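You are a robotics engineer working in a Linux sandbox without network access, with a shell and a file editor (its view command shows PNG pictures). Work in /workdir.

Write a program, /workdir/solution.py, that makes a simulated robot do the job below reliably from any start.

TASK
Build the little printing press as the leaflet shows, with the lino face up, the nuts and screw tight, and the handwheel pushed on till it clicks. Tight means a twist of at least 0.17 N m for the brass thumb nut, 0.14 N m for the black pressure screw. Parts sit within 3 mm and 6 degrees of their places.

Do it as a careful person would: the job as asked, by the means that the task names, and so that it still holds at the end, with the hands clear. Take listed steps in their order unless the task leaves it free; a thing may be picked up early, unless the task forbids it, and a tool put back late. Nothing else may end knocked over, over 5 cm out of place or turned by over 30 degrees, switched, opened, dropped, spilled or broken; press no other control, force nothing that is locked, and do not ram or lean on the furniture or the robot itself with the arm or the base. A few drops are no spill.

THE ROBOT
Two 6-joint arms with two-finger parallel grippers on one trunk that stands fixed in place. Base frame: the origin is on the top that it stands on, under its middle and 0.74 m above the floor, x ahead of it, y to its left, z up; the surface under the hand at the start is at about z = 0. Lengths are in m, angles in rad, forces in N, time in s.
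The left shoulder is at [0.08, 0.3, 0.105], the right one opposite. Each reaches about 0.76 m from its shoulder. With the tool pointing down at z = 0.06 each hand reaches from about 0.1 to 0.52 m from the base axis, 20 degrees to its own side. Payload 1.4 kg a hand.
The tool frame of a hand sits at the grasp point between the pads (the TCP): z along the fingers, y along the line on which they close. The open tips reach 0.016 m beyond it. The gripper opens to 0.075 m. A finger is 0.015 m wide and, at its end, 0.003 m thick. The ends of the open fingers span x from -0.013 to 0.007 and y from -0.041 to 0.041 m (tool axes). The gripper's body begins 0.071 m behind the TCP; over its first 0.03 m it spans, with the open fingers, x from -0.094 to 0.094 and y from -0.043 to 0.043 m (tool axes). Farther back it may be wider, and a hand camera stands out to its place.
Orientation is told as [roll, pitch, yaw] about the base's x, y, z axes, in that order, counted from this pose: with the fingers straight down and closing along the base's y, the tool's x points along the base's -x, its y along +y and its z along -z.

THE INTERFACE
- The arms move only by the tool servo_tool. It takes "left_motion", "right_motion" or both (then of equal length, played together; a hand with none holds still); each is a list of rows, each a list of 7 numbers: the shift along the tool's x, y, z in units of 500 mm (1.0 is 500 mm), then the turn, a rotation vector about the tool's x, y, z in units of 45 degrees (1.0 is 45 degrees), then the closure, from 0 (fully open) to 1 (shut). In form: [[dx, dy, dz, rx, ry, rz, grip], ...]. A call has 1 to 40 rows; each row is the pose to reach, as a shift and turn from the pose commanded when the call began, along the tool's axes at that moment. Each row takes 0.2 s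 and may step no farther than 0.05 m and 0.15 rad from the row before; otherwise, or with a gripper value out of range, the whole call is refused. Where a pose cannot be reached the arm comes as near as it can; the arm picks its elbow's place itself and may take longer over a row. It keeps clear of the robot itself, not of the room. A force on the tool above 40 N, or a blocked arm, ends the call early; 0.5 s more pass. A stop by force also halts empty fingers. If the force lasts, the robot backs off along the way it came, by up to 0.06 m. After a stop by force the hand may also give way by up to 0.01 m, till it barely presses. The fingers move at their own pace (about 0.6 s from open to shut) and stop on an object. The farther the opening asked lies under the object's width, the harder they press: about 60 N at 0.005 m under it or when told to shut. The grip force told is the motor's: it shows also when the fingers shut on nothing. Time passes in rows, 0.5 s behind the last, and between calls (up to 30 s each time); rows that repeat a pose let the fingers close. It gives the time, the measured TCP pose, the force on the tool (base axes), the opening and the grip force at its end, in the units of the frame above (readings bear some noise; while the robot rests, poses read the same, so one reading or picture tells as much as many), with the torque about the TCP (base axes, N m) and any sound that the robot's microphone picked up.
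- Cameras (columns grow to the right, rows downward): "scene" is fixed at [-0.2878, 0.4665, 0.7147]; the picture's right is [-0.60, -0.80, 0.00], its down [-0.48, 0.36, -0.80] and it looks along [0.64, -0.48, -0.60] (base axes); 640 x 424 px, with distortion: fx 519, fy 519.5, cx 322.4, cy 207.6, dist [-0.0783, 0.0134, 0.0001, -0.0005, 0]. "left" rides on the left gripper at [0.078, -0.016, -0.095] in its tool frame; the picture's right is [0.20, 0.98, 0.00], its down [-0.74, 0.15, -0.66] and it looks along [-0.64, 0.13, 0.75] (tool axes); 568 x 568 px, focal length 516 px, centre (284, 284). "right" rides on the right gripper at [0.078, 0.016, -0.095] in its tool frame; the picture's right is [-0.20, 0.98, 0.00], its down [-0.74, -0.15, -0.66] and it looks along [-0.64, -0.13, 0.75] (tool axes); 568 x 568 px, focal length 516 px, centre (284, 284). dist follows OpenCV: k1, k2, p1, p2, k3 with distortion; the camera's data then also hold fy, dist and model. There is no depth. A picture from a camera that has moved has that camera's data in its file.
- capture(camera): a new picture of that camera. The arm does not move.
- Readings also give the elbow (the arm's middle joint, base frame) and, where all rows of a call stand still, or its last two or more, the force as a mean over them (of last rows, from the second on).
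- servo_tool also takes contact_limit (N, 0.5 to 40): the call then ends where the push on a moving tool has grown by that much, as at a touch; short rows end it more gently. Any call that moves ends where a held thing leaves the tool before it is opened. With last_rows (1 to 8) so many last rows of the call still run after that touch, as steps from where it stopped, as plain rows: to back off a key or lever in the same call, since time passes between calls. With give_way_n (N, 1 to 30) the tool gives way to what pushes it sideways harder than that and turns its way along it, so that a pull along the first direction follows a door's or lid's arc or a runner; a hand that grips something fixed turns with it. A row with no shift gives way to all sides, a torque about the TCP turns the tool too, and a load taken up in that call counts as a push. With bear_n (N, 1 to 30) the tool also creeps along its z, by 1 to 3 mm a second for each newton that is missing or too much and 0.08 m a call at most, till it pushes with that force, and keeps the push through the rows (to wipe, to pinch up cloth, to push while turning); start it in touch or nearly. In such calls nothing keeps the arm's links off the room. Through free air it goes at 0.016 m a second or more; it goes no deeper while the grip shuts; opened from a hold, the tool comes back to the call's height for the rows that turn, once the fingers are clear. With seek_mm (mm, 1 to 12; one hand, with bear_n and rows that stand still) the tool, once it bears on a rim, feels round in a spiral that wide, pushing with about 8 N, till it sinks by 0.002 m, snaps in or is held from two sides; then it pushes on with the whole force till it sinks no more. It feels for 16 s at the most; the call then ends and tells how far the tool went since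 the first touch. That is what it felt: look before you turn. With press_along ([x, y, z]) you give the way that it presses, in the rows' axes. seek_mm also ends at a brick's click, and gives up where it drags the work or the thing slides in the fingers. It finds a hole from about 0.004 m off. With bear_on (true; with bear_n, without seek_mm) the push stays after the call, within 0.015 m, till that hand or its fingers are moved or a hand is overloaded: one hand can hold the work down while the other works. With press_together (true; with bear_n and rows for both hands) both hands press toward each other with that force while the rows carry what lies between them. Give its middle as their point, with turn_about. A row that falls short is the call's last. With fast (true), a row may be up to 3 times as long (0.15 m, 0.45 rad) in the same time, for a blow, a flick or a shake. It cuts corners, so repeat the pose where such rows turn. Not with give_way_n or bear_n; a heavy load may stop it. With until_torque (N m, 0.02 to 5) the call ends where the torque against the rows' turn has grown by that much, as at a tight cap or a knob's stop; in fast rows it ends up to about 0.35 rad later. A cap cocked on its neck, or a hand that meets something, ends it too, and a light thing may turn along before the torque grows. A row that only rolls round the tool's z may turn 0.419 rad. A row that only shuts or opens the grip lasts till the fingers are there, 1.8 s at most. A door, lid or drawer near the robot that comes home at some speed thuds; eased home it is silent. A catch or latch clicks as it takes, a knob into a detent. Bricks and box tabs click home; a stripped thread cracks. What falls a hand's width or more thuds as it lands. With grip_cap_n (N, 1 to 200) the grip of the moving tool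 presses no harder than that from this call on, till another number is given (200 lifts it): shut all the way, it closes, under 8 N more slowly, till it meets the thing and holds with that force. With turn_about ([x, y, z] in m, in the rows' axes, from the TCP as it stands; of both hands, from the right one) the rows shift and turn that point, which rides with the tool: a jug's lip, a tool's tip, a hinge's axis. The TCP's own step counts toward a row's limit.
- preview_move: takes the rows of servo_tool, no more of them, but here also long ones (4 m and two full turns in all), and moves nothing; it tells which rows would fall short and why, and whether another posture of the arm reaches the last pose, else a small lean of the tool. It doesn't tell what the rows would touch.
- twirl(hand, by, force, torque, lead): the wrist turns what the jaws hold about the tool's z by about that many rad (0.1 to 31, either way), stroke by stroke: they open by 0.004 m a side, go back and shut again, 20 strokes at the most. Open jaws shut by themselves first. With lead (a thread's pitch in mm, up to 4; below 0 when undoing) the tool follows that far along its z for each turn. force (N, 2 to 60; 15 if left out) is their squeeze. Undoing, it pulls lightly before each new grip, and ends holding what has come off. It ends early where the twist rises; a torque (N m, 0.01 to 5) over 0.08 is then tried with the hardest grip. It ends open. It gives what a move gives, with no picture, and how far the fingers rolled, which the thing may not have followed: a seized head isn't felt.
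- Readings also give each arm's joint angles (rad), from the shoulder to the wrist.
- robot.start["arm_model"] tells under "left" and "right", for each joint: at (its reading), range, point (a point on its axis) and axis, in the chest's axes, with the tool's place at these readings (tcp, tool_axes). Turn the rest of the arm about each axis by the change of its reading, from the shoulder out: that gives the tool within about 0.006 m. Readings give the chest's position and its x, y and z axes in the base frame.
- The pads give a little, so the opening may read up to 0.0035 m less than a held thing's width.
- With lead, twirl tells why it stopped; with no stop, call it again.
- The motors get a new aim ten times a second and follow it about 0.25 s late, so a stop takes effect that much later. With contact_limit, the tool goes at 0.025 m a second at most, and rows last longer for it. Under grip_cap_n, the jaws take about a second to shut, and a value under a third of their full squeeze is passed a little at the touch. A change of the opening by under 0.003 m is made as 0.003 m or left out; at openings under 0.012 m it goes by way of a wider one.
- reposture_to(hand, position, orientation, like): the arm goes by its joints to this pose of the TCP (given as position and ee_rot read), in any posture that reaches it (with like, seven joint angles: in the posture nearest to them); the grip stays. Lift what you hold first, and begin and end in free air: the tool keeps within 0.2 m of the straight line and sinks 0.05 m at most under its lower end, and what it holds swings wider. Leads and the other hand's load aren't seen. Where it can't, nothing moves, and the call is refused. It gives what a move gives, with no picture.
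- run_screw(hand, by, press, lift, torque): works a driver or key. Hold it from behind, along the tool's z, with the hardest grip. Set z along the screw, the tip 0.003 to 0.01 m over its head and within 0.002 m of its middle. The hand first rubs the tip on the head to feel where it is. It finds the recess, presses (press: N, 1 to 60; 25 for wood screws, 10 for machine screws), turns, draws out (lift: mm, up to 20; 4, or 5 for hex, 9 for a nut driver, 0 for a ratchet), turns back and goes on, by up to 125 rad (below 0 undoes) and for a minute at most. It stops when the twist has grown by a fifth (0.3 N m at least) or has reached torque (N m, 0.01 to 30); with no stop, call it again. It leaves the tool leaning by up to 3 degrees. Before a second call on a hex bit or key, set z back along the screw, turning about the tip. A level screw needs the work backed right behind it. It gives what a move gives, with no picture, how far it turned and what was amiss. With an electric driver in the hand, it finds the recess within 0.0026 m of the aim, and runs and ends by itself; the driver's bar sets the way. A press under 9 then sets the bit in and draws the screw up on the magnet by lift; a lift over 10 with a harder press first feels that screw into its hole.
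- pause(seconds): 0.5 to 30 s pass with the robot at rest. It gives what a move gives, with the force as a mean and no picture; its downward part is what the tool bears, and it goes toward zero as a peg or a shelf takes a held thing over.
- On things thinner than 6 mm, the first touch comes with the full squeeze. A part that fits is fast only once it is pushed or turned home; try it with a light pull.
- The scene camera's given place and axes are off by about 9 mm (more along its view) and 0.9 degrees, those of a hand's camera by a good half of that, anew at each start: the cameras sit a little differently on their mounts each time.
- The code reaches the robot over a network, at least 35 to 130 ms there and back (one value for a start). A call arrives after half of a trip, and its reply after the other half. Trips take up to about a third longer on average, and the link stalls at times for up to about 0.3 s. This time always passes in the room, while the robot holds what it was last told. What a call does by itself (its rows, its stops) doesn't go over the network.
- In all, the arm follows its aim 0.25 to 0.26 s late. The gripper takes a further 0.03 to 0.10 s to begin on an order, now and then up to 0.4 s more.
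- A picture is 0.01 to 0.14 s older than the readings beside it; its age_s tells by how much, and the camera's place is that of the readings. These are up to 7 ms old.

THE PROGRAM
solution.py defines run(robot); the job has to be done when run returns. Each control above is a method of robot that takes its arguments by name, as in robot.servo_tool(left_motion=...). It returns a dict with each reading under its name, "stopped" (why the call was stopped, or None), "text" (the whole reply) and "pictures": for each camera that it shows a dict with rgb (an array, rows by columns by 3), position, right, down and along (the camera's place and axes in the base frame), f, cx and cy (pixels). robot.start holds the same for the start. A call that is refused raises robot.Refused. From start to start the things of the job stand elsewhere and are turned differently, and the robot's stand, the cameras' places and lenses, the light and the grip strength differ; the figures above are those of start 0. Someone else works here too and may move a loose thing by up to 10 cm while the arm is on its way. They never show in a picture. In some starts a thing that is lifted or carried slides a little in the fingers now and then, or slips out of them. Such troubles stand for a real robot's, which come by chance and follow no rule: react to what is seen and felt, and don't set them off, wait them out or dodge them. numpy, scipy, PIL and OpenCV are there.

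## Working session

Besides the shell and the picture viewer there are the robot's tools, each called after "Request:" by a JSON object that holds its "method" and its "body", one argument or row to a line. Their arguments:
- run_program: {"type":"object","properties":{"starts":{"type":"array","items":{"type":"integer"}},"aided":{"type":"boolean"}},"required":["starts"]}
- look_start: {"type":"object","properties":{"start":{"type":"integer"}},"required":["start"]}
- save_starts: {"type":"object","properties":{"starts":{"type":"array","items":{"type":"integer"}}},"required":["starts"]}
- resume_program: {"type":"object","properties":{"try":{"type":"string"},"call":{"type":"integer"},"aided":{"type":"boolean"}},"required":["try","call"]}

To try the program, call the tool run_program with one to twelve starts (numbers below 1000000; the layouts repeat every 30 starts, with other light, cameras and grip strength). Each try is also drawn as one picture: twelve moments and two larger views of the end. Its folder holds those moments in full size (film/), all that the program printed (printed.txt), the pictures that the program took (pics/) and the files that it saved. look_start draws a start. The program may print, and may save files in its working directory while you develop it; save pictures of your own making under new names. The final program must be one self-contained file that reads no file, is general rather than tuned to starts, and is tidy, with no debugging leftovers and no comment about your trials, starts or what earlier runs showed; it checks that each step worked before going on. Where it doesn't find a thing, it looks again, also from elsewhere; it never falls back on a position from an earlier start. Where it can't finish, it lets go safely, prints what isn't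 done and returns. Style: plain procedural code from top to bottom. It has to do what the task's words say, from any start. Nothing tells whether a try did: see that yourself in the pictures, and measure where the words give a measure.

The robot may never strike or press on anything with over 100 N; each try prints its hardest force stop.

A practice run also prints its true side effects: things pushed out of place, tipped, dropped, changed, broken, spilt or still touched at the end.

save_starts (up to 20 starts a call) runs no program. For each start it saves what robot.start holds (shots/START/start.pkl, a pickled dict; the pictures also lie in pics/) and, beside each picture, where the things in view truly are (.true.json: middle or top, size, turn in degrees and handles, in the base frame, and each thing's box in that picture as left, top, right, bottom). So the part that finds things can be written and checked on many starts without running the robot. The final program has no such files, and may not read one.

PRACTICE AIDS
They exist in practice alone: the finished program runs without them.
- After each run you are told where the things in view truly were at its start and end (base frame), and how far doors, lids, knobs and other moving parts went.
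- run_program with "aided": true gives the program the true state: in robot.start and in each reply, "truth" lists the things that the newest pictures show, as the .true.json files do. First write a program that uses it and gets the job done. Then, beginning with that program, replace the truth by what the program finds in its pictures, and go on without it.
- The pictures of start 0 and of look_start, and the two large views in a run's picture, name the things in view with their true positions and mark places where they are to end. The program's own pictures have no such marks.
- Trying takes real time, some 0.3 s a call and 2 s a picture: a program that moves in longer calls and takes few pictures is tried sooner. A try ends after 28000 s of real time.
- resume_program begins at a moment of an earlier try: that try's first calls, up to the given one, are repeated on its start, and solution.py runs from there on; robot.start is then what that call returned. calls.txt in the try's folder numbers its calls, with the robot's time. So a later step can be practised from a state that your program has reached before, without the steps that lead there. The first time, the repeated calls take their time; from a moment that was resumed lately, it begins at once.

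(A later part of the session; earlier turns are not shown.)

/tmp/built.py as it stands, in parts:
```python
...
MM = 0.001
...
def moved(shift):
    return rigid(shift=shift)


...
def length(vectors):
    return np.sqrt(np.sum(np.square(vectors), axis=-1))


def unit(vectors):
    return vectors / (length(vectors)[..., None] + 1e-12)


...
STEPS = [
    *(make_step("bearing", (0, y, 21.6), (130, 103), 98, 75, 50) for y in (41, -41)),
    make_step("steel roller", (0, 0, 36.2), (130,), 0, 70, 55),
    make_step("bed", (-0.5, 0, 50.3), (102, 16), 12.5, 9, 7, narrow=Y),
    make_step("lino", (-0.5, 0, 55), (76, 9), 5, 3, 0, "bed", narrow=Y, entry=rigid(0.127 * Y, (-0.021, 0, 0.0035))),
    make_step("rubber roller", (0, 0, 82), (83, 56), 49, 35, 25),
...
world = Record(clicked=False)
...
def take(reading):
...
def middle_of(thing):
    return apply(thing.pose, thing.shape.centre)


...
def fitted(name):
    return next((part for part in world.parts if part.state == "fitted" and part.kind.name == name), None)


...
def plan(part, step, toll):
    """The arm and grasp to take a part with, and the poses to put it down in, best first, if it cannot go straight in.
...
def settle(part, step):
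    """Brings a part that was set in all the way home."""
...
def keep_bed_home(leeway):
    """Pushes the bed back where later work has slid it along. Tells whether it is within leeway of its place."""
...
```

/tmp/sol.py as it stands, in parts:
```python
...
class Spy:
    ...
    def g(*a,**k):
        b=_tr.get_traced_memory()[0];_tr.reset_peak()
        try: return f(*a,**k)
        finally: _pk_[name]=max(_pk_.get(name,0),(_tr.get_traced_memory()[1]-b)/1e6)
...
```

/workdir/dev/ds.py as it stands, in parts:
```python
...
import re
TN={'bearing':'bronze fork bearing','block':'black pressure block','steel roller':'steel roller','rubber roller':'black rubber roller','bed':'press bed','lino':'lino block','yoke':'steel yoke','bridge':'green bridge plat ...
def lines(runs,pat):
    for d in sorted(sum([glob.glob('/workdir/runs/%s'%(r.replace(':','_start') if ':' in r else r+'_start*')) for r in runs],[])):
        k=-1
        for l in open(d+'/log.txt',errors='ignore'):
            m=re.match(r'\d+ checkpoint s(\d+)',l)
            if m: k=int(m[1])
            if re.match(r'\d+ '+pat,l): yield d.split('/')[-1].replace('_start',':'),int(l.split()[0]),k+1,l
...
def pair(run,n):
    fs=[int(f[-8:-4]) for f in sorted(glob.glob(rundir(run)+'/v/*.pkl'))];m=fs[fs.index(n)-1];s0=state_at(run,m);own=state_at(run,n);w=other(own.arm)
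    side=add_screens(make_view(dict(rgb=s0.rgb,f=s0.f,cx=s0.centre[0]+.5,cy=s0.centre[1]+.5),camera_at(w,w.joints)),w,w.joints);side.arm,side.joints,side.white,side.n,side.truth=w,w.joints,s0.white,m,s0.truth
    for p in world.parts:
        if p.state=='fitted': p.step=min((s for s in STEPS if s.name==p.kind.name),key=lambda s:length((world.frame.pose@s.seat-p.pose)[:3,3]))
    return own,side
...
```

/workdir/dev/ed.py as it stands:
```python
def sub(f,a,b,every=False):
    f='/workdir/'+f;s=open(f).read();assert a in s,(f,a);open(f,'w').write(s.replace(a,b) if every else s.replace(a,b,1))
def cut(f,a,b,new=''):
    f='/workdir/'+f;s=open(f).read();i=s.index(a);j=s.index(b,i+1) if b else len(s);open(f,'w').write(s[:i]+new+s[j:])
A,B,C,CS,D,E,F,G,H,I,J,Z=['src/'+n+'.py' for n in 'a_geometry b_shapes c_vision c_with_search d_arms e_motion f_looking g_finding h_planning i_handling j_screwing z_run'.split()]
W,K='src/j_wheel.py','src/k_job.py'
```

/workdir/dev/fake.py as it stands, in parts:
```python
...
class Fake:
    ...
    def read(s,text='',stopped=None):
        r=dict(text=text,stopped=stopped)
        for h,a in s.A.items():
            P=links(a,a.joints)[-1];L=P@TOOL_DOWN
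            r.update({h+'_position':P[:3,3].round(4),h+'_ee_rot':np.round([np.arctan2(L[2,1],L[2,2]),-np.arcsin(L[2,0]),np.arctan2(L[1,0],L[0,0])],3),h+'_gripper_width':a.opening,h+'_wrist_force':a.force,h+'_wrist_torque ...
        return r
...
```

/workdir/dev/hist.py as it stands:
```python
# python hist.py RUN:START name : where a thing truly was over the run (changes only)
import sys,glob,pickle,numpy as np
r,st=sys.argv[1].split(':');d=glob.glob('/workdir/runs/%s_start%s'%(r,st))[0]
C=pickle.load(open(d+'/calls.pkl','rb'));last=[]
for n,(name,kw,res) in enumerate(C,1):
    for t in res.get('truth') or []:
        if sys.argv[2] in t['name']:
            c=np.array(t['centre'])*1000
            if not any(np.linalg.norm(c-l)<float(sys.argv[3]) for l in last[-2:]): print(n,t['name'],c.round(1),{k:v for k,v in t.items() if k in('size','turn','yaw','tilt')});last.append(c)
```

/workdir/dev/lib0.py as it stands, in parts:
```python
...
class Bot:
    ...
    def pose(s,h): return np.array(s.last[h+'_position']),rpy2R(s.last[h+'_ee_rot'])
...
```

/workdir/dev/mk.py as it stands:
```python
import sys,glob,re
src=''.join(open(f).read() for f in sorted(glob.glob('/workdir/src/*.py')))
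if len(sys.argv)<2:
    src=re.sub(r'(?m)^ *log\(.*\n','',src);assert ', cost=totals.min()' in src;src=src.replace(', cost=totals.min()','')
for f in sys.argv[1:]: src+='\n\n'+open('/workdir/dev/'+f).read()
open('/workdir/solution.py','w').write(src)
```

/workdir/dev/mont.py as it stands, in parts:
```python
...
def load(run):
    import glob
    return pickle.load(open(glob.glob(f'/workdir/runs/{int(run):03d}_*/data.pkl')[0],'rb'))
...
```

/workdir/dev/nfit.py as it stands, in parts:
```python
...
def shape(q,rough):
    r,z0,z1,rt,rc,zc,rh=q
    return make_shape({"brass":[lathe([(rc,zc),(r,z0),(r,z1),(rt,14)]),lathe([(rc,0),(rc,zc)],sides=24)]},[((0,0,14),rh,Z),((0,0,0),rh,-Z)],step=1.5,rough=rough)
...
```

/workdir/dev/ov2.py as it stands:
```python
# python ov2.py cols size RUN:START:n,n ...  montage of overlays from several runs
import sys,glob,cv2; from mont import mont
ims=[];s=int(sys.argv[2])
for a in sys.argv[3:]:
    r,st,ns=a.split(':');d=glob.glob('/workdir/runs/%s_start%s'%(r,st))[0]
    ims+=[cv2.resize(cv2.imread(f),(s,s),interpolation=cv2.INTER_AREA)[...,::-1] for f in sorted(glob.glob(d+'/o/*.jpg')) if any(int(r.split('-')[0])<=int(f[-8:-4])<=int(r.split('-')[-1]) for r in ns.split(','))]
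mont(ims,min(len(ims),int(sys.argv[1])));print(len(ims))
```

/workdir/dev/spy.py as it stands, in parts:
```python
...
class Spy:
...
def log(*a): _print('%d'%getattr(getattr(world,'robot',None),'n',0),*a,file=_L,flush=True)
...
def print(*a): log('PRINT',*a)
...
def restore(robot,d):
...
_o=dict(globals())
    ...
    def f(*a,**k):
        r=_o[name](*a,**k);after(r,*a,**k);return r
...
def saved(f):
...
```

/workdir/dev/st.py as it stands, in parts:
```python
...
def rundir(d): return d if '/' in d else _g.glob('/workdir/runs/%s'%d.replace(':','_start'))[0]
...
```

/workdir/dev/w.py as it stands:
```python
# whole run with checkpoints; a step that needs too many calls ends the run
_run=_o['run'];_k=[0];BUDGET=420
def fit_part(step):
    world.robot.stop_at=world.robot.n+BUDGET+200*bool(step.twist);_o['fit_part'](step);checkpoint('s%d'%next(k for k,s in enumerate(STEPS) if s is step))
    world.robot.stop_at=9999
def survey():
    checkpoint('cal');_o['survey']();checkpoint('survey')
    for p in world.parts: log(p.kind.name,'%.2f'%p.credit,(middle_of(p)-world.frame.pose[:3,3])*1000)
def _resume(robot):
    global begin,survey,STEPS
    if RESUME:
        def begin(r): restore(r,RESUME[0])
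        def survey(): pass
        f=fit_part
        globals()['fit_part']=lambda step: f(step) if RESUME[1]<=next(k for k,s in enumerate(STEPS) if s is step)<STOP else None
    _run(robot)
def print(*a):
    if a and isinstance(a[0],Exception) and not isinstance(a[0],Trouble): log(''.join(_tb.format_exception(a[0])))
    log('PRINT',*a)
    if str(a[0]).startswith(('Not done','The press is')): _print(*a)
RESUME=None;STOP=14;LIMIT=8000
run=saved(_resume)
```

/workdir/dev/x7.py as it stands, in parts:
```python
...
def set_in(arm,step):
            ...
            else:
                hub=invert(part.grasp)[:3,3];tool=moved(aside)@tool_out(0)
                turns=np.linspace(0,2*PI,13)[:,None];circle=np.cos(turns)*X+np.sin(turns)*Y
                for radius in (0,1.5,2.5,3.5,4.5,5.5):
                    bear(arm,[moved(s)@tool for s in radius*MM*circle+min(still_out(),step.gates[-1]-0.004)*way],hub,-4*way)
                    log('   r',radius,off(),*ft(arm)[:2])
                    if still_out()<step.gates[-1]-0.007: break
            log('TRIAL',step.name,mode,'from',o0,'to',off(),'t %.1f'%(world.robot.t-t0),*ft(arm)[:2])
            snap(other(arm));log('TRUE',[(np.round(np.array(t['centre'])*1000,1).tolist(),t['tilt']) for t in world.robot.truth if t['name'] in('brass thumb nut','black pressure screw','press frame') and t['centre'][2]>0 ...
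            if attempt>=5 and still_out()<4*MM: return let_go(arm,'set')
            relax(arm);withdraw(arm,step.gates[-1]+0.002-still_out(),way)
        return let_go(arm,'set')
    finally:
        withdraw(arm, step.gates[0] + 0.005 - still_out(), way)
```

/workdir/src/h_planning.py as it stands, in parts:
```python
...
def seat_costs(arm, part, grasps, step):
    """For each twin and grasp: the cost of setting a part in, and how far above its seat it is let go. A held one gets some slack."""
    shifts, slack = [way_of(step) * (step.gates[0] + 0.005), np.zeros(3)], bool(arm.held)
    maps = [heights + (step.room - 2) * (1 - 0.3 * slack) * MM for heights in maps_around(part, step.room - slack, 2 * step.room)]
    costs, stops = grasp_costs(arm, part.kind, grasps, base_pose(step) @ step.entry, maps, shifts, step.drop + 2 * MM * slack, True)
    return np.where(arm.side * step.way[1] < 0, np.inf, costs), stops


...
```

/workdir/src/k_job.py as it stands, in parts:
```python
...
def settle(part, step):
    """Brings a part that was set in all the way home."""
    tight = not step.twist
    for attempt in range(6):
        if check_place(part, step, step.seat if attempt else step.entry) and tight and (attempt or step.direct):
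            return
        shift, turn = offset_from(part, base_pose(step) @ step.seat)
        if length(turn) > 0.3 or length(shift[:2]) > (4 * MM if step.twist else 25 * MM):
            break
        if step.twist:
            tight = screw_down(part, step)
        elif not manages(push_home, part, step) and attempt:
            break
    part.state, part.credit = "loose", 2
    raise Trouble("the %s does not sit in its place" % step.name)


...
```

```bash
cd /workdir/dev; W=140 ./lg 032:110 845 1075 "plan|PRINT|STOPPED|seat|held|sunk|examine|SOUND|tap|turning" | cut -c1-140 | head -70; python hist.py 032:110 "pressure screw" 4 | cut -c1-130 | sed 's/black pressure screw//; s/.size[^]]*],//' | head -40
```

```text
849 STOPPED stopped in row 3 (right hand): the torque grew by the amount asked; the commanded pose is now the measured one
854 seat nut True 0.97/1.00/0.92 [18.1 -40.4 132.8 -0.3 -0.1 0] 
857 examine screw 1.37 0.91/1.00/0.95 [51.9 170.8 15.5 -110.6 -28.2 -105.4]
857 plan screw right cost 7.0 w 8 [9.4 -2.5 9.3 -73.5 9.7 149.1] 12
865 PRINT the fingers do not get round the screw
868 examine screw 1.34 0.88/1.00/0.93 [52.5 171.3 14.9 -110.6 -32.5 -108.7]
868 plan screw left cost 4.9 w 30 [13.6 -6.5 44.6 -118.2 31.7 103.6] 0
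877 held 0.89 [12.9 -7 43.7 -118.9 32.3 102.9]
903 tap 1.8 0 [-0 0.1 0] [-0.7 0.3 7.4]
904 tap 4 0 [-0 0.1 0] [-0.3 0.8 6.3]
906 tap 1.8 0 [0.2 -0.4 -0] [0.2 -0.2 7.4]
907 tap 4 0 [0.2 -0.4 -0] [-0.5 0.3 6.3]
909 tap 1.8 0 [0.5 -0.5 -0] [-0 -0.9 7.3]
910 tap 4 0 [0.5 -0.5 -0] [-0.7 -1.3 6.5]
912 tap 1.8 0 [0.7 -0.2 -0] [1.2 0.5 7.3]
913 tap 4 0 [0.7 -0.2 -0] [0.9 0.4 6.5]
915 tap 1.8 0 [0.5 -0.7 -0] [1.3 0.2 7.4]
916 tap 4 0 [0.5 -0.7 -0] [0.3 -0.8 6.5]
927 tap 1.8 0 [-0.1 -0 0] [-2.9 1.6 1.7]
928 sunk [-0.2 -0.8 1.5]
932 seat screw True 0.60/0.85/0.82 [0.7 0.2 126.5 -0.4 0.1 0.2] [1.3 -0.5 -0.3]
932 turning right lean 35 span 120
968 PRINT the fingers did not close well on the screw
983 PRINT the screw is not seen in its place
985 examine screw 0.00 0.33/0.13/0.00 [-29.1 5.4 0.9 1.1 -85.9 -4.9]
985 examine screw 0.00 0.00/0.00/0.00 [30.9 36.6 23.5 36 -84.2 39]
985 examine screw 0.00 0.21/0.36/0.03 [-35.5 2.9 34.8 -5.8 -92.5 3.4]
987 examine screw 0.00 0.00/0.00/0.00 [40.3 24.2 32.8 81.1 -61.3 85.2]
987 examine screw 0.00 0.00/0.00/0.00 [109.4 -52.5 -5.7 -29.1 -82.4 -31]
987 examine screw 0.00 0.36/0.28/1.00 [11.3 -91.2 24.7 -73.4 -64.9 -78.1]
987 examine screw 1.04 0.68/0.56/0.82 [-26.6 11.9 31.8 6.7 7.6 -3.7]
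989 examine screw 0.00 0.00/0.00/0.00 [-29.7 17.6 -1.4 -0.1 -5.5 -0.3]
989 examine screw 1.28 0.85/1.00/0.86 [162.2 19.3 23.8 34.2 -106 56.1]
992 examine screw 1.33 0.89/1.00/0.87 [163.9 16.8 13.8 39 -85.3 38]
992 plan screw right cost 2.9 w 30 [7.3 0 49.4 -0 -120 -0] 0
1001 held 0.67 [10.3 -0.5 51.4 -0.5 -121.6 0.1]
1039 STOPPED stopped in row 5 (right hand): the arm was blocked; the commanded pose is now the measured one
1043 tap 1.8 0 [-0 -0.1 0] [-1 -7.3 3.3]
1050 STOPPED stopped in row 4 (right hand): the arm was blocked; the commanded pose is now the measured one
1062 STOPPED stopped in row 3 (right hand): the arm was blocked; the commanded pose is now the measured one
1068 PRINT the screw cannot be lined up
1  [455.  54.  21.] { 'yaw': -146.0, 'tilt': 90}
876  [457.  55.  61.] { 'yaw': -165.0, 'tilt': 89}
878  [ 379. -129.  179.] { 'yaw': 149.0, 'tilt': 1}
884  [ 379. -131.  171.] { 'yaw': 149.0, 'tilt': 1}
887  [ 371. -135.  169.] { 'yaw': 150.0, 'tilt': 0}
902  [ 375. -132.  171.] { 'yaw': 151.0, 'tilt': 1}
903  [ 375. -133.  166.] { 'yaw': 151.0, 'tilt': 1}
920  [ 371. -134.  172.] { 'yaw': 150.0, 'tilt': 1}
926  [ 368. -136.  174.] { 'yaw': 150.0, 'tilt': 1}
927  [ 368. -134.  162.] { 'yaw': 150.0, 'tilt': 1}
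939  [ 364. -131.  162.] { 'yaw': 30.0, 'tilt': 1}
953  [ 368. -129.  162.] { 'yaw': 150.0, 'tilt': 1}
963  [ 531. -131.   21.] { 'yaw': 176.0, 'tilt': 106}
1000  [ 530. -131.   58.] { 'yaw': 170.0, 'tilt': 104}
1002  [ 403. -129.  178.] { 'yaw': -60.0, 'tilt': 63}
1003  [ 381. -134.  188.] { 'yaw': -62.0, 'tilt': 26}
1010  [ 378. -127.  182.] { 'yaw': -62.0, 'tilt': 27}
1018  [ 381. -132.  183.] { 'yaw': -61.0, 'tilt': 29}
1021  [ 383. -135.  167.] { 'yaw': -63.0, 'tilt': 25}
1024  [ 379. -131.  167.] { 'yaw': -63.0, 'tilt': 23}
1070  [ 226. -251.   33.] { 'yaw': 91.0, 'tilt': 89}
1071  [ 221. -264.   21.] { 'yaw': 91.0, 'tilt': 88}
1075  [ 167. -283.   24.] { 'yaw': 102.0, 'tilt': 180}
1095  [ 168. -281.   67.] { 'yaw': 102.0, 'tilt': 180}
1097  [251. 168.  61.] { 'yaw': 148.0, 'tilt': 91}
1098  [251. 168.  43.] { 'yaw': 148.0, 'tilt': 91}
1099  [252. 169.  27.] { 'yaw': 148.0, 'tilt': 91}
1100  [255. 175.  21.] { 'yaw': 152.0, 'tilt': 89}
1115  [255. 175.  66.] { 'yaw': 149.0, 'tilt': 90}
1117  [335. -99. 168.] { 'yaw': 83.0, 'tilt': 14}
1118  [ 369. -128.  186.] { 'yaw': 85.0, 'tilt': 3}
1119  [ 373. -129.  181.] { 'yaw': 85.0, 'tilt': 3}
1124  [ 379. -131.  179.] { 'yaw': 84.0, 'tilt': 1}
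1127  [ 380. -131.  171.] { 'yaw': 84.0, 'tilt': 1}
1131  [ 380. -130.  163.] { 'yaw': 86.0, 'tilt': 0}
1132  [ 381. -131.  157.] { 'yaw': 86.0, 'tilt': 0}
1193  [ 381. -131.  153.] { 'yaw': -148.0, 'tilt': 0}
1263  [ 381. -131.  149.] { 'yaw': 98.0, 'tilt': 0}
```

```bash
cd /workdir/dev; W=150 ./lg 032:110 878 927 "measure|register" | cut -c1-150; W=150 ./lg 032:110 993 1066 "refit|fingers|held|measure|register" | cut -c1-150; python ov2.py 4 300 032:110:880-901,1001,1003-1010
```

```text
883 measure True 0.94/0.78:0.00 0.84/0.64:0.84 [-1.8 1.1 149.3 -0.9 -0.1 149.8] grasp [12.9 -7.2 43.8]
886 register failed 0.00/0.00/0.00
886 measure True 0.94/0.48:0.31 0.81/0.62:0.89 [8.1 3.7 137.6 -0.3 1 149.8] grasp [13.5 -7.4 43.4]
889 measure True 0.93/0.84:0.83 0.83/0.76:0.82 [-9 -5.3 138.9 -0.9 0 149.2] grasp [12.5 -7.1 44]
892 measure True 0.94/0.50:0.49 0.79/0.60:0.82 [7.5 3.6 138.3 0.3 -0 150.2] grasp [13.4 -7.4 43.4]
895 measure True 0.91/0.84:0.83 0.90/0.70:0.81 [-7.3 -4.4 139.1 -0.5 -0 149.9] grasp [12.8 -7.2 43.8]
898 measure True 0.93/0.50:0.26 0.71/0.61:0.90 [5.6 4 137.4 0.1 -0.1 149.8] grasp [13.3 -7.4 43.5]
901 register failed 0.28/0.01/0.00
901 measure True 0.93/0.79:0.38 0.79/0.64:0.87 [-1.3 -1.2 137.5 -0.1 -0.5 149.8] grasp [13.9 -7.7 43.1]
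919 measure True 0.94/0.51:0.29 0.81/0.63:0.89 [7 2.8 137 -0 0.4 150.5] grasp [14.6 -7.8 42.7]
922 register failed 0.27/0.02/0.00
922 measure True 0.94/0.74:0.35 0.74/0.66:0.88 [2.2 1.3 138.3 -0.6 0.8 150.2] grasp [14 -7.6 43.1]
925 register failed 0.00/0.00/0.00
925 measure True 0.91/0.78:0.00 0.77/0.64:0.85 [1.1 0.1 139.3 -0.3 -0.3 150.1] grasp [13.7 -7.5 43.2]
995 refit True 0.76/0.95/0.61 [170.3 12.5 3.3 33.4 -80.8 36.2]
997 refit True 0.72/1.00/0.60 [172.4 13.7 5 32.3 -79.5 36]
999 fingers 0 -> 30.5
1001 held 0.67 [10.3 -0.5 51.4 -0.5 -121.6 0.1]
1009 measure True 0.66/0.81:0.43 0.61/0.81:0.80 [3.6 -6.7 156.6 2 1.1 -89.5] grasp [9.5 -0.9 49.9]
1012 register failed 0.45/0.12/0.00
1012 measure False 0.77/0.81:0.47 0.54/0.80:0.85 [-0.2 -0.9 152.6 -0.6 -1.2 -89.9] grasp [9.4 -0.9 49.5]
1017 measure True 0.72/0.80:0.57 0.69/0.94:0.67 [0 6.8 156.2 2.7 2.1 -90.6] grasp [10.1 -0.7 53.3]
1020 measure True 0.74/0.81:0.80 0.68/0.91:0.78 [-0.3 -0.9 154.6 -4.2 -2.8 -89.6] grasp [8.9 -1.1 47.2]
1023 measure True 0.72/0.81:0.87 0.63/0.73:0.74 [2.5 -3.5 139.1 -1.7 -1.9 -90.1] grasp [8.6 -1.3 46.1]
1026 measure True 0.66/0.81:0.84 0.76/0.77:0.81 [-2.5 -1.3 140 -2.5 0.3 -90.1] grasp [8.3 -1.1 45.4]
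1029 measure True 0.89/0.77:0.83 0.89/0.82:0.65 [-1.5 -11.4 138.2 -18.6 -17.5 -88.1] grasp [15.1 -0.3 44.4]
1032 register failed 0.39/0.09/0.95
1032 measure True 0.96/0.77:0.58 0.89/0.81:0.74 [-1 -4.6 134.9 -2.3 -7.9 -88.1] grasp [15.5 -0.3 44.8]
1035 register failed 0.31/0.10/0.74
1035 measure True 0.96/0.77:0.32 0.88/0.75:0.67 [-0 -6.2 135 -3.3 -7.6 -88.6] grasp [15 -0.4 44.3]
1038 register failed 0.25/0.11/0.63
1038 measure True 0.92/0.79:0.49 0.88/0.77:0.71 [0.1 -6.6 134.6 -3.6 -7.1 -88.9] grasp [13.2 -0.5 42]
1039 STOPPED stopped in row 5 (right hand): the arm was blocked; the commanded pose is now the measured one
1041 measure True 0.97/0.77:0.55 0.84/0.85:0.69 [-0.1 -3.6 137.2 -3.2 -4.6 -90] grasp [15.7 -0.2 44.8]
1046 register failed 0.37/0.12/0.78
1046 measure True 0.95/0.79:0.53 0.89/0.85:0.76 [-1 -7 134.8 -3.6 -6.1 -88.2] grasp [14.4 -0.5 43.7]
1049 register failed 0.20/0.13/0.63
1049 measure True 0.95/0.79:0.49 0.88/0.81:0.71 [-0.8 -8 134.8 -4.7 -6.3 -88.7] grasp [13.9 -0.5 43]
1050 STOPPED stopped in row 4 (right hand): the arm was blocked; the commanded pose is now the measured one
1052 measure True 0.92/0.78:0.54 0.92/0.89:0.67 [-1.6 -6.9 137.4 -4.6 -6.1 -88.9] grasp [15.5 -0.2 44.2]
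1055 register failed 0.27/0.12/0.68
1055 measure True 0.95/0.78:0.48 0.90/0.78:0.71 [-1.5 -7.6 134.9 -3.5 -6.8 -87.1] grasp [14.4 -0.6 43.8]
1058 register failed 0.43/0.12/0.67
1058 measure True 0.95/0.78:0.43 0.89/0.77:0.70 [-1.3 -7.1 134.9 -4.1 -6.3 -88.4] grasp [14.5 -0.6 43.9]
1061 register failed 0.22/0.13/0.58
1061 measure True 0.88/0.83:0.32 0.87/0.84:0.74 [0.4 -11.2 134.2 -5.1 -6.3 -88.5] grasp [14.3 -0.6 43.6]
1062 STOPPED stopped in row 3 (right hand): the arm was blocked; the commanded pose is now the measured one
1064 measure True 0.92/0.78:0.59 0.91/0.94:0.73 [-0.9 -6.2 137.7 -4.5 -5.7 -90.2] grasp [15.3 -0.3 43.9]
17
```

View /workdir/pics/a.png

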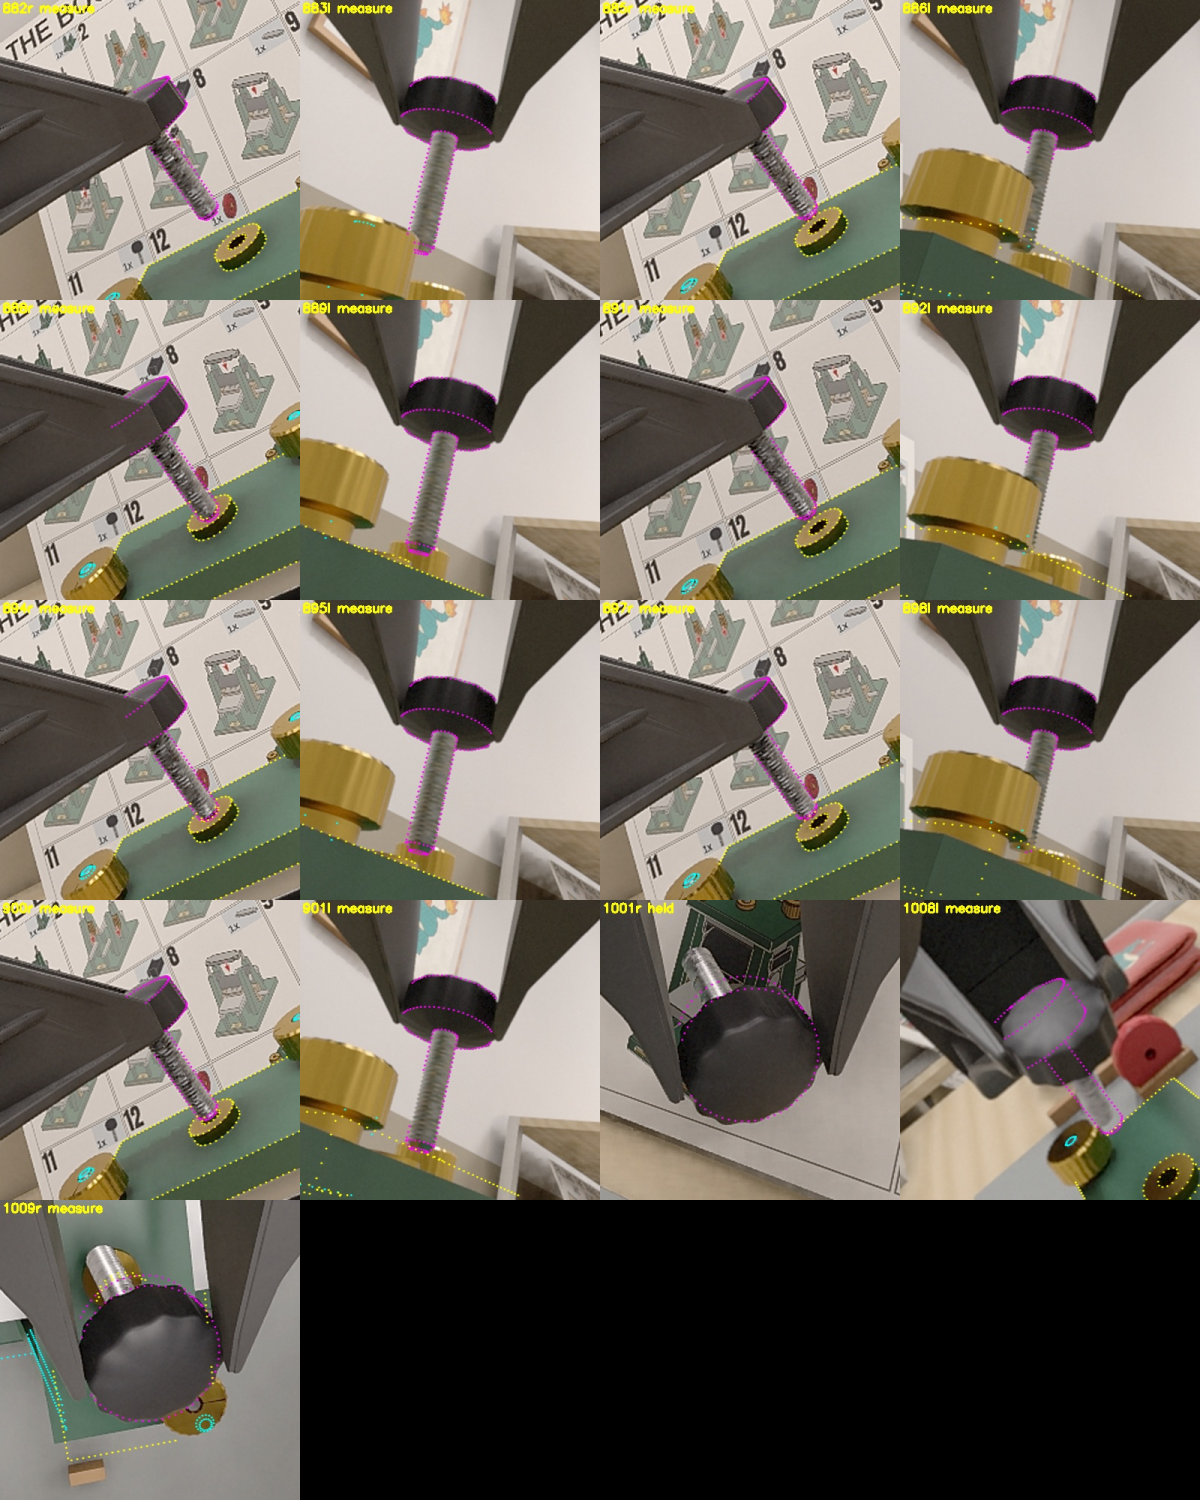

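```bash
cd /workdir/dev; export OMP_NUM_THREADS=1 OPENBLAS_NUM_THREADS=1
cat > /tmp/t.py <<'EOF'
import sys; sys.path.insert(0,'/workdir/dev')
from ds import *
import collections
for d in sorted(glob.glob('/workdir/runs/03[12]_start*')):
    run=d.split('/')[-1].replace('_start',':');cur=None;out=[]
    for l in open(d+'/log.txt',errors='ignore'):
        w=l.split()
        if len(w)<2: continue
        if w[1]=='plan':
            cur=dict(name=w[2],m=0,t=0,n=None,fail=0,msg='') if w[2] in('screw','nut') else None
            if cur: out.append(cur)
        elif cur and w[1]=='measure': cur['m']+=1;cur['n']=int(w[0])
        elif cur and w[1]=='tap': cur['t']+=w[2]=='1.8'
        elif cur and w[1]=='PRINT': cur['msg']+='!'
    s=''
    for c in out:
        if not c['n']: continue
        own,side=pair(run,c['n']);p=own.arm.held
        if not p: continue
        a,b=(unit(v.pose[:3,3]-middle_of(p)) for v in(own,side))
        s+=' | %s el %.2f cos %.1f m%d t%d%s'%(c['name'][0],a[2],abs(unit(a*(X+Y))@unit(b*(X+Y))),c['m'],c['t'],c['msg'])
    print(run,s)
EOF
python /tmp/t.py
```

```text
031:60  | n el 0.61 cos 0.5 m2 t1 | n el 0.63 cos 0.1 m2 t1! | s el -0.57 cos 0.2 m5 t1
031:61  | n el 0.52 cos 0.6 m2 t1 | n el 0.54 cos 0.3 m2 t1 | s el -0.60 cos 0.2 m3 t1
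031:62  | n el 0.50 cos 0.5 m2 t1 | n el 0.27 cos 0.4 m2 t1 | s el -0.59 cos 0.3 m3 t1
031:63  | n el 0.55 cos 0.6 m4 t1 | n el -0.05 cos 0.1 m3 t1 | s el 0.35 cos 0.3 m3 t1
031:67  | n el 0.53 cos 0.4 m2 t1 | n el 0.53 cos 0.1 m2 t1 | s el -0.18 cos 0.2 m2 t1
031:68  | n el 0.54 cos 0.5 m3 t1 | n el 0.64 cos 0.2 m2 t1 | s el -0.03 cos 0.2 m5 t1
031:69  | n el 0.50 cos 0.4 m3 t1 | n el 0.41 cos 0.3 m2 t1 | s el -0.14 cos 0.1 m3 t1
031:78  | n el 0.41 cos 0.6 m3 t1 | n el 0.42 cos 0.4 m2 t1 | s el 0.46 cos 0.4 m3 t1
031:83  | n el 0.27 cos 0.6 m4 t1 | n el 0.41 cos 0.4 m3 t2 | s el -0.39 cos 0.2 m3 t1
031:85  | n el 0.32 cos 0.3 m2 t1 | n el 0.42 cos 0.5 m3 t1 | s el -0.52 cos 0.2 m3 t1
032:100 
032:101  | n el 0.51 cos 0.5 m4 t1 | n el 0.51 cos 0.1 m2 t1 | s el -0.49 cos 0.3 m3 t2
032:102  | n el 0.52 cos 0.3 m5 t1 | n el 0.52 cos 0.2 m2 t1 | s el -0.29 cos 0.2 m5 t1
032:103  | n el 0.51 cos 0.3 m2 t1 | n el 0.41 cos 0.3 m2 t1 | s el -0.27 cos 0.3 m2 t1
032:104  | n el 0.50 cos 0.5 m2 t1 | n el 0.62 cos 0.3 m2 t1 | s el 0.97 cos 1.0 m6 t14
032:110  | n el 0.03 cos 0.2 m3 t1 | n el 0.52 cos 0.2 m2 t1 | s el -0.31 cos 0.2 m10 t6!! | s el 0.83 cos 1.0 m19 t1! | s el -0.01 cos 0.4 m3 t1
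032:114  | n el 0.44 cos 0.4 m2 t1 | n el 0.52 cos 0.4 m3 t1 | s el -0.48 cos 0.3 m3 t1
032:115 
032:116  | n el 0.61 cos 0.3 m2 t1 | n el 0.51 cos 0.3 m3 t1 | s el -0.64 cos 0.3 m2 t1
032:117  | n el 0.48 cos 0.3 m3 t1 | n el 0.50 cos 0.3 m3 t1 | s el -0.06 cos 0.1 m2 t1
032:118  | n el 0.54 cos 0.5 m2 t1 | n el -0.57 cos 0.3 m2 t1 | s el 0.98 cos 1.0 m6 t20! | s el -0.51 cos 0.3 m2 t1
032:119  | n el 0.49 cos 0.5 m2 t1 | n el 0.54 cos 0.5 m2 t1 | s el 0.97 cos 0.9 m6 t20! | s el 0.00 cos 0.3 m3 t1
```

```bash
cd /workdir/dev; export OMP_NUM_THREADS=1 OPENBLAS_NUM_THREADS=1
cat > /tmp/e3.py <<'EOF'
import sys; sys.path.insert(0,'/workdir/dev')
from ed import *
sub(H,'''    """For each twin and grasp: the cost of setting a part in, and how far above its seat it is let go. A held one gets some slack."""''','''    """For each twin and grasp: the cost of setting a part in, and how far above its seat it is let go.

    A held part gets some slack. The screw's knob should not hide its shank from the hand's camera."""''')
sub(H,'''    return np.where(arm.side * step.way[1] < 0, np.inf, costs), stops''','''    costs += 5 * (step.name == "screw") * (unit((grasps.poses @ arm.eye)[:, :3, 3] - part.shape.centre)[:, 2] > 0.72)
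    return np.where(arm.side * step.way[1] < 0, np.inf, costs), stops''')
sub(K,'''        if length(turn) > 0.3 or length(shift[:2]) > (4 * MM if step.twist else 25 * MM):
            break''','''        beside_recess = step.name == "lino" and abs(shift[1]) > 1.8 * MM
        if beside_recess or length(turn) > 0.3 or length(shift[:2]) > (4 * MM if step.twist else 25 * MM):
            break''')
EOF
python /tmp/e3.py
cat > /tmp/t.py <<'EOF'
import sys; sys.path.insert(0,'/workdir/dev')
from ds import *
seen=set()
for run,n,k,l in lines([sys.argv[1]],'plan screw'):
    if run in seen: continue
    seen.add(run);fs=[int(f[-8:-4]) for f in sorted(glob.glob(rundir(run)+'/v/*.pkl'))];m=max(f for f in fs if f<=n)
    own,side=pair(run,m);ps=[p for p in world.parts if p.kind.name=='screw']
    if not ps: continue
    p=max(ps,key=lambda p:p.credit);a,g,d=plan(p,STEPS[12],2.5)
    print(run,'was',' '.join(l.split()[3:8]),l.split()[-1],'now',a.name,'%.1f'%g.cost,g.width,len(d),'el %.2f'%unit((g.pose@a.eye)[:3,3]-p.shape.centre)[2],flush=True)
EOF
(python /tmp/t.py 031 > /tmp/a1 2>&1 & python /tmp/t.py 032 > /tmp/a2 2>&1; wait); cat /tmp/a1 /tmp/a2 | cut -c1-140;  W=130 ./lg 032:119 272 345 "plan|PRINT|tap|sunk|measure|advance" | head -40; python hist.py 032:119 "rubber" 3 | cut -c1-130 | sed 's/black rubber roller//; s/.size[^]]*],//' | head -14
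```

```text
031:60 was right cost inf w 30 60 now left 6.4 8 12 el 0.57
031:61 was left cost 4.4 w 30 0 now left 4.6 30 12 el -0.91
031:62 was left cost 3.3 w 30 0 now left 4.1 30 0 el -0.61
031:63 was left cost 0.9 w 30 0 now left 0.9 30 0 el 0.34
031:67 was left cost 1.2 w 30 0 now left 1.0 30 0 el -0.29
031:68 was left cost 1.3 w 30 0 now left 1.3 30 0 el -0.13
031:69 was left cost 1.2 w 30 0 now left 1.3 30 0 el -0.25
031:78 was left cost 0.8 w 30 0 now left 1.0 30 0 el 0.56
031:83 was left cost 1.3 w 30 0 now left 1.2 30 0 el -0.25
031:85 was left cost inf w 30 48 now left 5.9 8 12 el 0.85
032:101 was left cost 1.2 w 30 0 now left 1.2 30 0 el -0.51
032:102 was left cost 1.4 w 30 0 now left 1.5 30 0 el -0.52
032:103 was left cost 3.3 w 30 0 now left 3.5 30 0 el -0.36
032:104 was left cost 1.4 w 30 0 now left 4.5 30 12 el 0.84
032:110 was right cost 7.0 w 8 12 now left 3.9 30 0 el -0.32
032:114 was left cost 1.3 w 30 0 now left 1.2 30 0 el -0.51
032:116 was left cost 2.5 w 30 0 now left 2.0 30 0 el -0.65
032:117 was left cost 1.4 w 30 0 now left 1.2 30 0 el -0.03
032:118 was left cost 1.3 w 30 0 now right 4.2 30 0 el -0.49
032:119 was left cost 1.5 w 30 0 now left 4.5 30 12 el 0.82
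272 plan rubber roller right cost 2.3 w 28 [0 -3.6 7.9 114.9 114.9 -22.9] 0
287 measure True 0.80/0.86:0.76 0.86/0.87:0.91 [0.6 1.2 160.7 -0.8 -0.5 -178.6] grasp [0.2 -2 8.1]
290 measure True 0.81/0.86:0.66 0.91/0.81:0.86 [0.1 -0.5 135.7 -0.3 -0.1 -179.1] grasp [0.4 -2 8.2]
292 tap 1.8 0 [0 0.2 -0] [0.2 -0 43.7]
293 advance short 40.0 F [3.1 1.9 8.1]
293 sunk [2.2 0.3 41.2]
296 measure True 0.83/0.86:0.69 0.87/0.81:0.84 [1 0 138.5 0.7 0.7 -179.6] grasp [0.3 -2.2 8]
298 tap 1.8 0 [-0 0.1 0] [0.4 -0.2 43.4]
299 advance short 40.5 F [3.7 2.3 9.1]
299 sunk [1.7 -0.1 41.7]
302 measure True 0.86/0.86:0.63 0.90/0.81:0.85 [-0.4 -0.3 136.9 -0.3 -1.6 -179.9] grasp [0.4 -2 8.1]
304 tap 1.8 0 [0.1 -0 -0] [2 -0.5 46]
305 tap 4 0 [0.1 -0 -0] [2.4 -1.3 45.1]
306 tap 4 1 [0.1 -0 -0] [1.8 -1 45.3]
307 tap 4 -1 [0.1 -0 -0] [2.1 0 45.8]
309 tap 1.8 0 [-0.1 -0.1 0] [1.5 0.1 46.8]
310 tap 4 0 [-0.1 -0.1 0] [1.9 -0.4 44.9]
311 tap 4 1 [-0.1 -0.1 0] [1.7 0.1 44.2]
312 advance short 40.3 F [2.9 1.5 8.5]
312 sunk [1.7 -0 41.5]
315 measure True 0.85/0.79:0.69 0.88/0.83:0.84 [0.4 0.7 136 0.5 2.8 -179.9] grasp [0.3 -2.1 10.4]
317 tap 1.8 0 [0.1 0.1 -0] [1.1 -0.5 43.6]
318 advance short 39.6 F [3.2 1.9 9.4]
318 sunk [2.3 0.4 40.8]
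319 PRINT the rubber roller does not go in
324 advance short 10.0 F [2.6 4.9 4]
331 plan rubber roller left cost 3.6 w 28 [-0 -2.6 7.3 110.4 110.4 -29.6] 0
1  [ 350. -225.   26.] { 'yaw': 175.0, 'tilt': 90}
280  [ 346. -226.   67.] { 'yaw': -166.0, 'tilt': 90}
282  [380. -30. 173.] { 'yaw': -179.0, 'tilt': 90}
283  [379. -28. 167.] { 'yaw': -175.0, 'tilt': 89}
288  [378. -30. 142.] { 'yaw': -176.0, 'tilt': 89}
291  [379. -28. 146.] { 'yaw': -180.0, 'tilt': 90}
292  [379. -30. 132.] { 'yaw': -174.0, 'tilt': 89}
297  [377. -30. 144.] { 'yaw': -175.0, 'tilt': 89}
312  [380. -30. 128.] { 'yaw': 169.0, 'tilt': 92}
317  [379. -30. 132.] { 'yaw': -177.0, 'tilt': 89}
319  [381. -29. 178.] { 'yaw': 175.0, 'tilt': 91}
321  [270. 185.  63.] { 'yaw': 149.0, 'tilt': 90}
322  [268. 184.  37.] { 'yaw': 152.0, 'tilt': 90}
323  [266. 179.  20.] { 'yaw': 151.0, 'tilt': 90}
```

```bash
cd /workdir; cat > dev/w5.py <<'EOF'
def _t(robot):
    C=_pk.load(open('/workdir/runs/032_start100/calls.pkl','rb'));n=min((263,276),key=lambda n:abs(C[n-1][2]['time']-robot.start['time']))
    restore(robot,'/workdir/runs/032_start100/v/%04d.pkl'%n);robot.stop_at=n+260;take(robot.start)
    part=next(p for p in world.parts if p.state=='set');step=STEPS[4]
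    try: settle(part,step);part.state,part.step='fitted',step
    except Trouble as t: print(t);_o['fit_part'](step)
    bed=fitted('bed');seat=bed.step.seat
    for dx in ((5,0) if n==263 else (-3,0)):
        bed.step.seat=moved(dx*MM*X)@seat;log('GOAL',dx);log('KEPT',keep_bed_home(1.5*MM))
run=saved(_t)
EOF
python dev/mk.py spy.py w.py w5.py
```

```text
(no output)
```

Request:
{"method": "resume_program", "body": {
  "try": "032_start100",
  "call": 276,
  "aided": true
}}

```text
start 100: the program ran to its end; ended at 709 s after 0 calls; force stops 0; side effects: none; picture: runs/033_start100/film.png
truly, at the start (base frame, m): bronze fork bearing middle [0.167, -0.119, 0.024], turned -138.0 degrees; black pressure block middle [0.287, 0.077, 0.014], turned -80.0 degrees; bronze fork bearing middle [0.21, 0.219, 0.024], turned -20.0 degrees; black pressure block middle [0.278, -0.047, 0.014], turned -102.0 degrees; steel roller middle [0.21, -0.337, 0.026], turned 149.0 degrees; press bed middle [0.34, 0.17, 0.021], turned -90.0 degrees; lino block middle [0.165, 0.023, 0.013], turned 32.0 degrees; black rubber roller middle [0.3, -0.325, 0.026], turned -179.0 degrees; steel yoke middle [0.35, 0.035, 0.021], turned -90.0 degrees; green bridge plate middle [0.466, -0.375, 0.015], turned 151.0 degrees; brass thumb nut middle [0.461, -0.521, 0.007], turned 121.0 degrees; brass thumb nut middle [0.409, -0.482, 0.013], turned 42.0 degrees; black pressure screw middle [0.443, 0.048, 0.021], turned -107.0 degrees; red handwheel middle [0.276, -0.442, 0.034], turned -180.0 degrees; press frame middle [0.33, -0.13, 0.079], turned -90.0 degrees; press parts board middle [0.31, -0.13, 0.015], turned -90.0 degrees
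truly, at the end (base frame, m): bronze fork bearing middle [0.33, -0.089, 0.046], turned 90.0 degrees; bronze fork bearing middle [0.33, -0.171, 0.046], turned -90.0 degrees; black pressure block middle [0.278, -0.047, 0.014], turned -102.0 degrees; press bed middle [0.331, -0.13, 0.061], turned -91.0 degrees; lino block middle [0.331, -0.133, 0.07], turned 89.0 degrees; black rubber roller middle [0.3, -0.325, 0.026], turned 177.0 degrees; steel yoke middle [0.35, 0.035, 0.021], turned -90.0 degrees; black pressure screw middle [0.443, 0.048, 0.021], turned -103.0 degrees; red handwheel middle [0.276, -0.442, 0.034], turned -180.0 degrees; press frame middle [0.33, -0.13, 0.079], turned -90.0 degrees; press parts board middle [0.31, -0.13, 0.015], turned -90.0 degrees; press leaflet middle [0.585, -0.08, 0.133], turned -90.0 degrees
bs(C[n-1][2]['time']-robot.start['time']))
                                                                    ~~~^^^^^^^^^^^^^^^^^^^^^^^^^^^^^^^^^^^^^^^^^^^^^^^^^^^^^^^^^^^^^^^^^^^
  File "solution.py", line 2500, in <lambda>
    C=_pk.load(open('/workdir/runs/032_start100/calls.pkl','rb'));n=min((263,276),key=lambda n:abs(C[n-1][2]['time']-robot.start['time']))
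                                                                                                   ~~~~~~~~~^^^^^^^^
KeyError: 'time'

real 0 s cpu 0 s calls 0
```

```bash
cd /workdir; python - <<'EOF'
s=open('dev/w5.py').read()
import re
s=re.sub(r"    C=_pk.*\n","    n=CALL\n",s).replace(";take(robot.start)",";world.reading=next(r for _,_,r in _pk.load(open('/workdir/runs/032_start100/calls.pkl','rb'))[n::-1] if 'time' in r)")
open('dev/w5.py','w').write('CALL=276\n'+s)
EOF
python dev/mk.py spy.py w.py w5.py
```

```text
(no output)
```

Request:
{"method": "resume_program", "body": {
  "try": "032_start100",
  "call": 276,
  "aided": true
}}

```text
start 100: the program ran to its end; ended at 1176 s after 172 calls; force stops 0; side effects: none; picture: runs/034_start100/film.png
truly, at the start (base frame, m): bronze fork bearing middle [0.167, -0.119, 0.024], turned -138.0 degrees; black pressure block middle [0.287, 0.077, 0.014], turned -80.0 degrees; bronze fork bearing middle [0.21, 0.219, 0.024], turned -20.0 degrees; black pressure block middle [0.278, -0.047, 0.014], turned -102.0 degrees; steel roller middle [0.21, -0.337, 0.026], turned 149.0 degrees; press bed middle [0.34, 0.17, 0.021], turned -90.0 degrees; lino block middle [0.165, 0.023, 0.013], turned 32.0 degrees; black rubber roller middle [0.3, -0.325, 0.026], turned -179.0 degrees; steel yoke middle [0.35, 0.035, 0.021], turned -90.0 degrees; green bridge plate middle [0.466, -0.375, 0.015], turned 151.0 degrees; brass thumb nut middle [0.461, -0.521, 0.007], turned 121.0 degrees; brass thumb nut middle [0.409, -0.482, 0.013], turned 42.0 degrees; black pressure screw middle [0.443, 0.048, 0.021], turned -107.0 degrees; red handwheel middle [0.276, -0.442, 0.034], turned -180.0 degrees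; press frame middle [0.33, -0.13, 0.079], turned -90.0 degrees; press parts board middle [0.31, -0.13, 0.015], turned -90.0 degrees
truly, at the end (base frame, m): bronze fork bearing middle [0.33, -0.089, 0.046], turned 90.0 degrees; black pressure block middle [0.287, 0.077, 0.014], turned -80.0 degrees; bronze fork bearing middle [0.33, -0.171, 0.046], turned -90.0 degrees; black pressure block middle [0.278, -0.047, 0.014], turned -102.0 degrees; steel roller middle [0.33, -0.142, 0.042], turned 0.0 degrees; press bed middle [0.333, -0.13, 0.061], turned -91.0 degrees; lino block middle [0.333, -0.13, 0.068], turned 89.0 degrees; black rubber roller middle [0.3, -0.325, 0.026], turned 177.0 degrees; steel yoke middle [0.35, 0.035, 0.021], turned -90.0 degrees; green bridge plate middle [0.466, -0.375, 0.015], turned 151.0 degrees; brass thumb nut middle [0.461, -0.521, 0.007], turned 121.0 degrees; brass thumb nut middle [0.409, -0.482, 0.013], turned 42.0 degrees; red handwheel middle [0.276, -0.442, 0.034], turned -180.0 degrees; press frame middle [0.33, -0.13, 0.079], turned -90.0 degrees; press parts board middle [0.31, -0.13, 0.015], turned -90.0 degrees; press leaflet middle [0.585, -0.08, 0.133], turned -90.0 degrees
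real 580 s cpu 67 s calls 448
```

```bash
cd /workdir/dev; W=140 ./lg 034:100 276 450 "plan|PRINT|STOPPED|seat|held|sunk|poke|GOAL|KEPT|press|fingers|examine" | cut -c1-140; python - <<'EOF'
import pickle,numpy as np
C=pickle.load(open('/workdir/runs/034_start100/calls.pkl','rb'));last={}
for n,(name,kw,res) in enumerate(C,277):
    for t in res.get('truth') or []:
        if t['name'] in('press bed','lino block','press frame'):
            c=(np.array(t['centre'])*1000).round().tolist()
            if c!=last.get(t['name']): print(n,t['name'][:8],c,t['tilt'],end=' | ');last[t['name']]=c
EOF
```

```text
294 seat lino False 0.76/0.91/0.86 [-20.9 -2.9 59.7 0.1 7.4 -0.8] [0.9 0.2 0.3]
294 PRINT the lino does not sit in its place
296 examine lino 1.41 0.92/0.97/0.99 [-0.5 -4.6 58.5 -7.2 0.5 -0.9]
296 plan lino right cost 4.4 w 54 [-0 4.1 23.6 -114.9 114.9 22.9] 0
303 press [0 0.6 0.7] F [0.7 -0.1 0.5]
304 fingers 0 -> 52.9
306 held 0.93/0.74/0.88 [-0.2 3 26.2 -112.6 113.6 24.5]
306 PRINT the lino does not sit well in the fingers
316 examine lino 1.47 0.98/1.00/0.96 [-128.6 128.3 -0.4 -1.2 -0.6 -0.3]
316 plan lino right cost 2.7 w 54 [-0 4.1 20.6 -114.9 114.9 22.9] 0
324 press [-1 0 -0] F [0.7 0.3 0.7]
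325 fingers 0 -> 53.0
327 held 0.99/0.84/0.78 [-0 4.1 20.7 -115.3 114.7 23.7]
338 press [1.4 -0.8 -0.2] F [-2.6 0.1 -0.1]
339 press [0.8 -0.5 -0.7] F [-0.2 -0.6 3.3]
340 press [1.1 0.2 2.8] F [-2.2 -2.5 0.5]
340 sunk [1.1 0.3 1.8]
348 seat lino False 0.80/1.00/0.97 [-19.8 -0.2 59.2 -0.1 7.5 -0.3] [-0.4 0 -0.4]
348 poke right 18.69651295681046 [-62 -3.4 74.9] [0.9 0.2 -0.5]
349 fingers 0 -> 0.0
357 press [-0.4 -0.2 -0.1] F [0.3 -2.5 -0.6]
360 seat lino True 0.86/0.46/1.00 [-0.9 -0.4 55.2 0 0.1 0.2] [-1.6 -0.6 -0.5]
360 GOAL -3
368 seat bed False 0.93/0.46/0.92 [-0.7 -0.2 50.5 -0.3 -0.1 0.1] 
368 poke left 2.999853452522618 [83.4 12 65.2] [-0.3 -0.8 -0.5]
370 fingers 0 -> 0.0
378 press [2 0.5 0.3] F [-2.7 1.8 -2.2]
379 press [2.2 -1.3 1.8] F [-1 0.8 -0.8]
386 seat bed True 0.91/0.46/0.92 [-2 -0.4 50.5 0.6 0.1 -0] 
386 KEPT True
386 GOAL 0
389 seat bed True 0.94/0.45/0.95 [-2.2 -0.2 50.5 -0.1 0.1 -0] 
389 poke right 1.8745328262321794 [-93 -2.6 65.1] [0.8 0.2 -0.5]
390 fingers 0 -> 0.0
397 press [1.3 1.2 1.7] F [-1 0.1 1.4]
398 press [0.4 0.6 0.6] F [0 -0.3 0.4]
408 seat bed False 0.87/0.48/0.70 [1.8 0.4 50.5 -0.3 0.1 -0.2] 
408 poke left 2.51157087524933 [85.8 12 65.4] [-0.3 -0.8 -0.6]
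409 fingers 0 -> 0.0
416 press [0.7 0.9 -2.6] F [-4.1 2.7 -1.4]
417 press [0.8 -0 -2.3] F [4.1 -3.3 1.5]
428 seat bed True 0.79/0.53/0.80 [-2.4 -0.3 50.6 -0 0.3 0.3] 
428 poke right 2.0996918873731336 [-93.5 -3.3 64.3] [0.9 0.2 -0.5]
430 fingers 0 -> 0.0
437 press [-0.1 1.3 0.4] F [1.1 1.7 1]
438 press [0.2 1 0.4] F [0.9 1.8 0.4]
448 seat bed False 0.78/0.47/0.93 [3 0.3 50.5 -0.2 0.1 -0.5] 
448 KEPT False
277 press be [331.0, -130.0, 61.0] 0 | 277 lino blo [331.0, -133.0, 70.0] 7 | 277 press fr [330.0, -130.0, 79.0] 0 | 304 press be [329.0, -130.0, 61.0] 0 | 304 lino blo [330.0, -133.0, 70.0] 7 | 305 lino blo [330.0, -133.0, 114.0] 7 | 307 lino blo [204.0, -3.0, 62.0] 0 | 308 lino blo [203.0, -3.0, 44.0] 1 | 309 lino blo [203.0, -3.0, 25.0] 1 | 310 lino blo [203.0, -2.0, 13.0] 0 | 325 lino blo [202.0, -2.0, 13.0] 0 | 326 lino blo [201.0, -4.0, 53.0] 1 | 328 lino blo [313.0, -130.0, 154.0] 7 | 329 lino blo [312.0, -130.0, 149.0] 7 | 334 lino blo [308.0, -129.0, 80.0] 7 | 337 lino blo [309.0, -129.0, 79.0] 8 | 338 lino blo [311.0, -130.0, 74.0] 7 | 339 lino blo [311.0, -131.0, 74.0] 7 | 340 lino blo [311.0, -130.0, 73.0] 7 | 342 lino blo [311.0, -130.0, 72.0] 8 | 357 lino blo [330.0, -130.0, 68.0] 0 | 378 press be [328.0, -130.0, 61.0] 0 | 378 lino blo [329.0, -130.0, 68.0] 0 | 379 lino blo [328.0, -130.0, 68.0] 0 | 397 press be [332.0, -130.0, 61.0] 0 | 397 lino blo [332.0, -130.0, 68.0] 0 | 416 press be [329.0, -130.0, 61.0] 0 | 416 lino blo [329.0, -130.0, 68.0] 0 | 417 press be [327.0, -130.0, 61.0] 0 | 417 lino blo [328.0, -129.0, 68.0] 0 | 437 press be [332.0, -130.0, 61.0] 0 | 437 lino blo [333.0, -130.0, 68.0] 0 | 438 press be [333.0, -130.0, 61.0] 0 | 
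```

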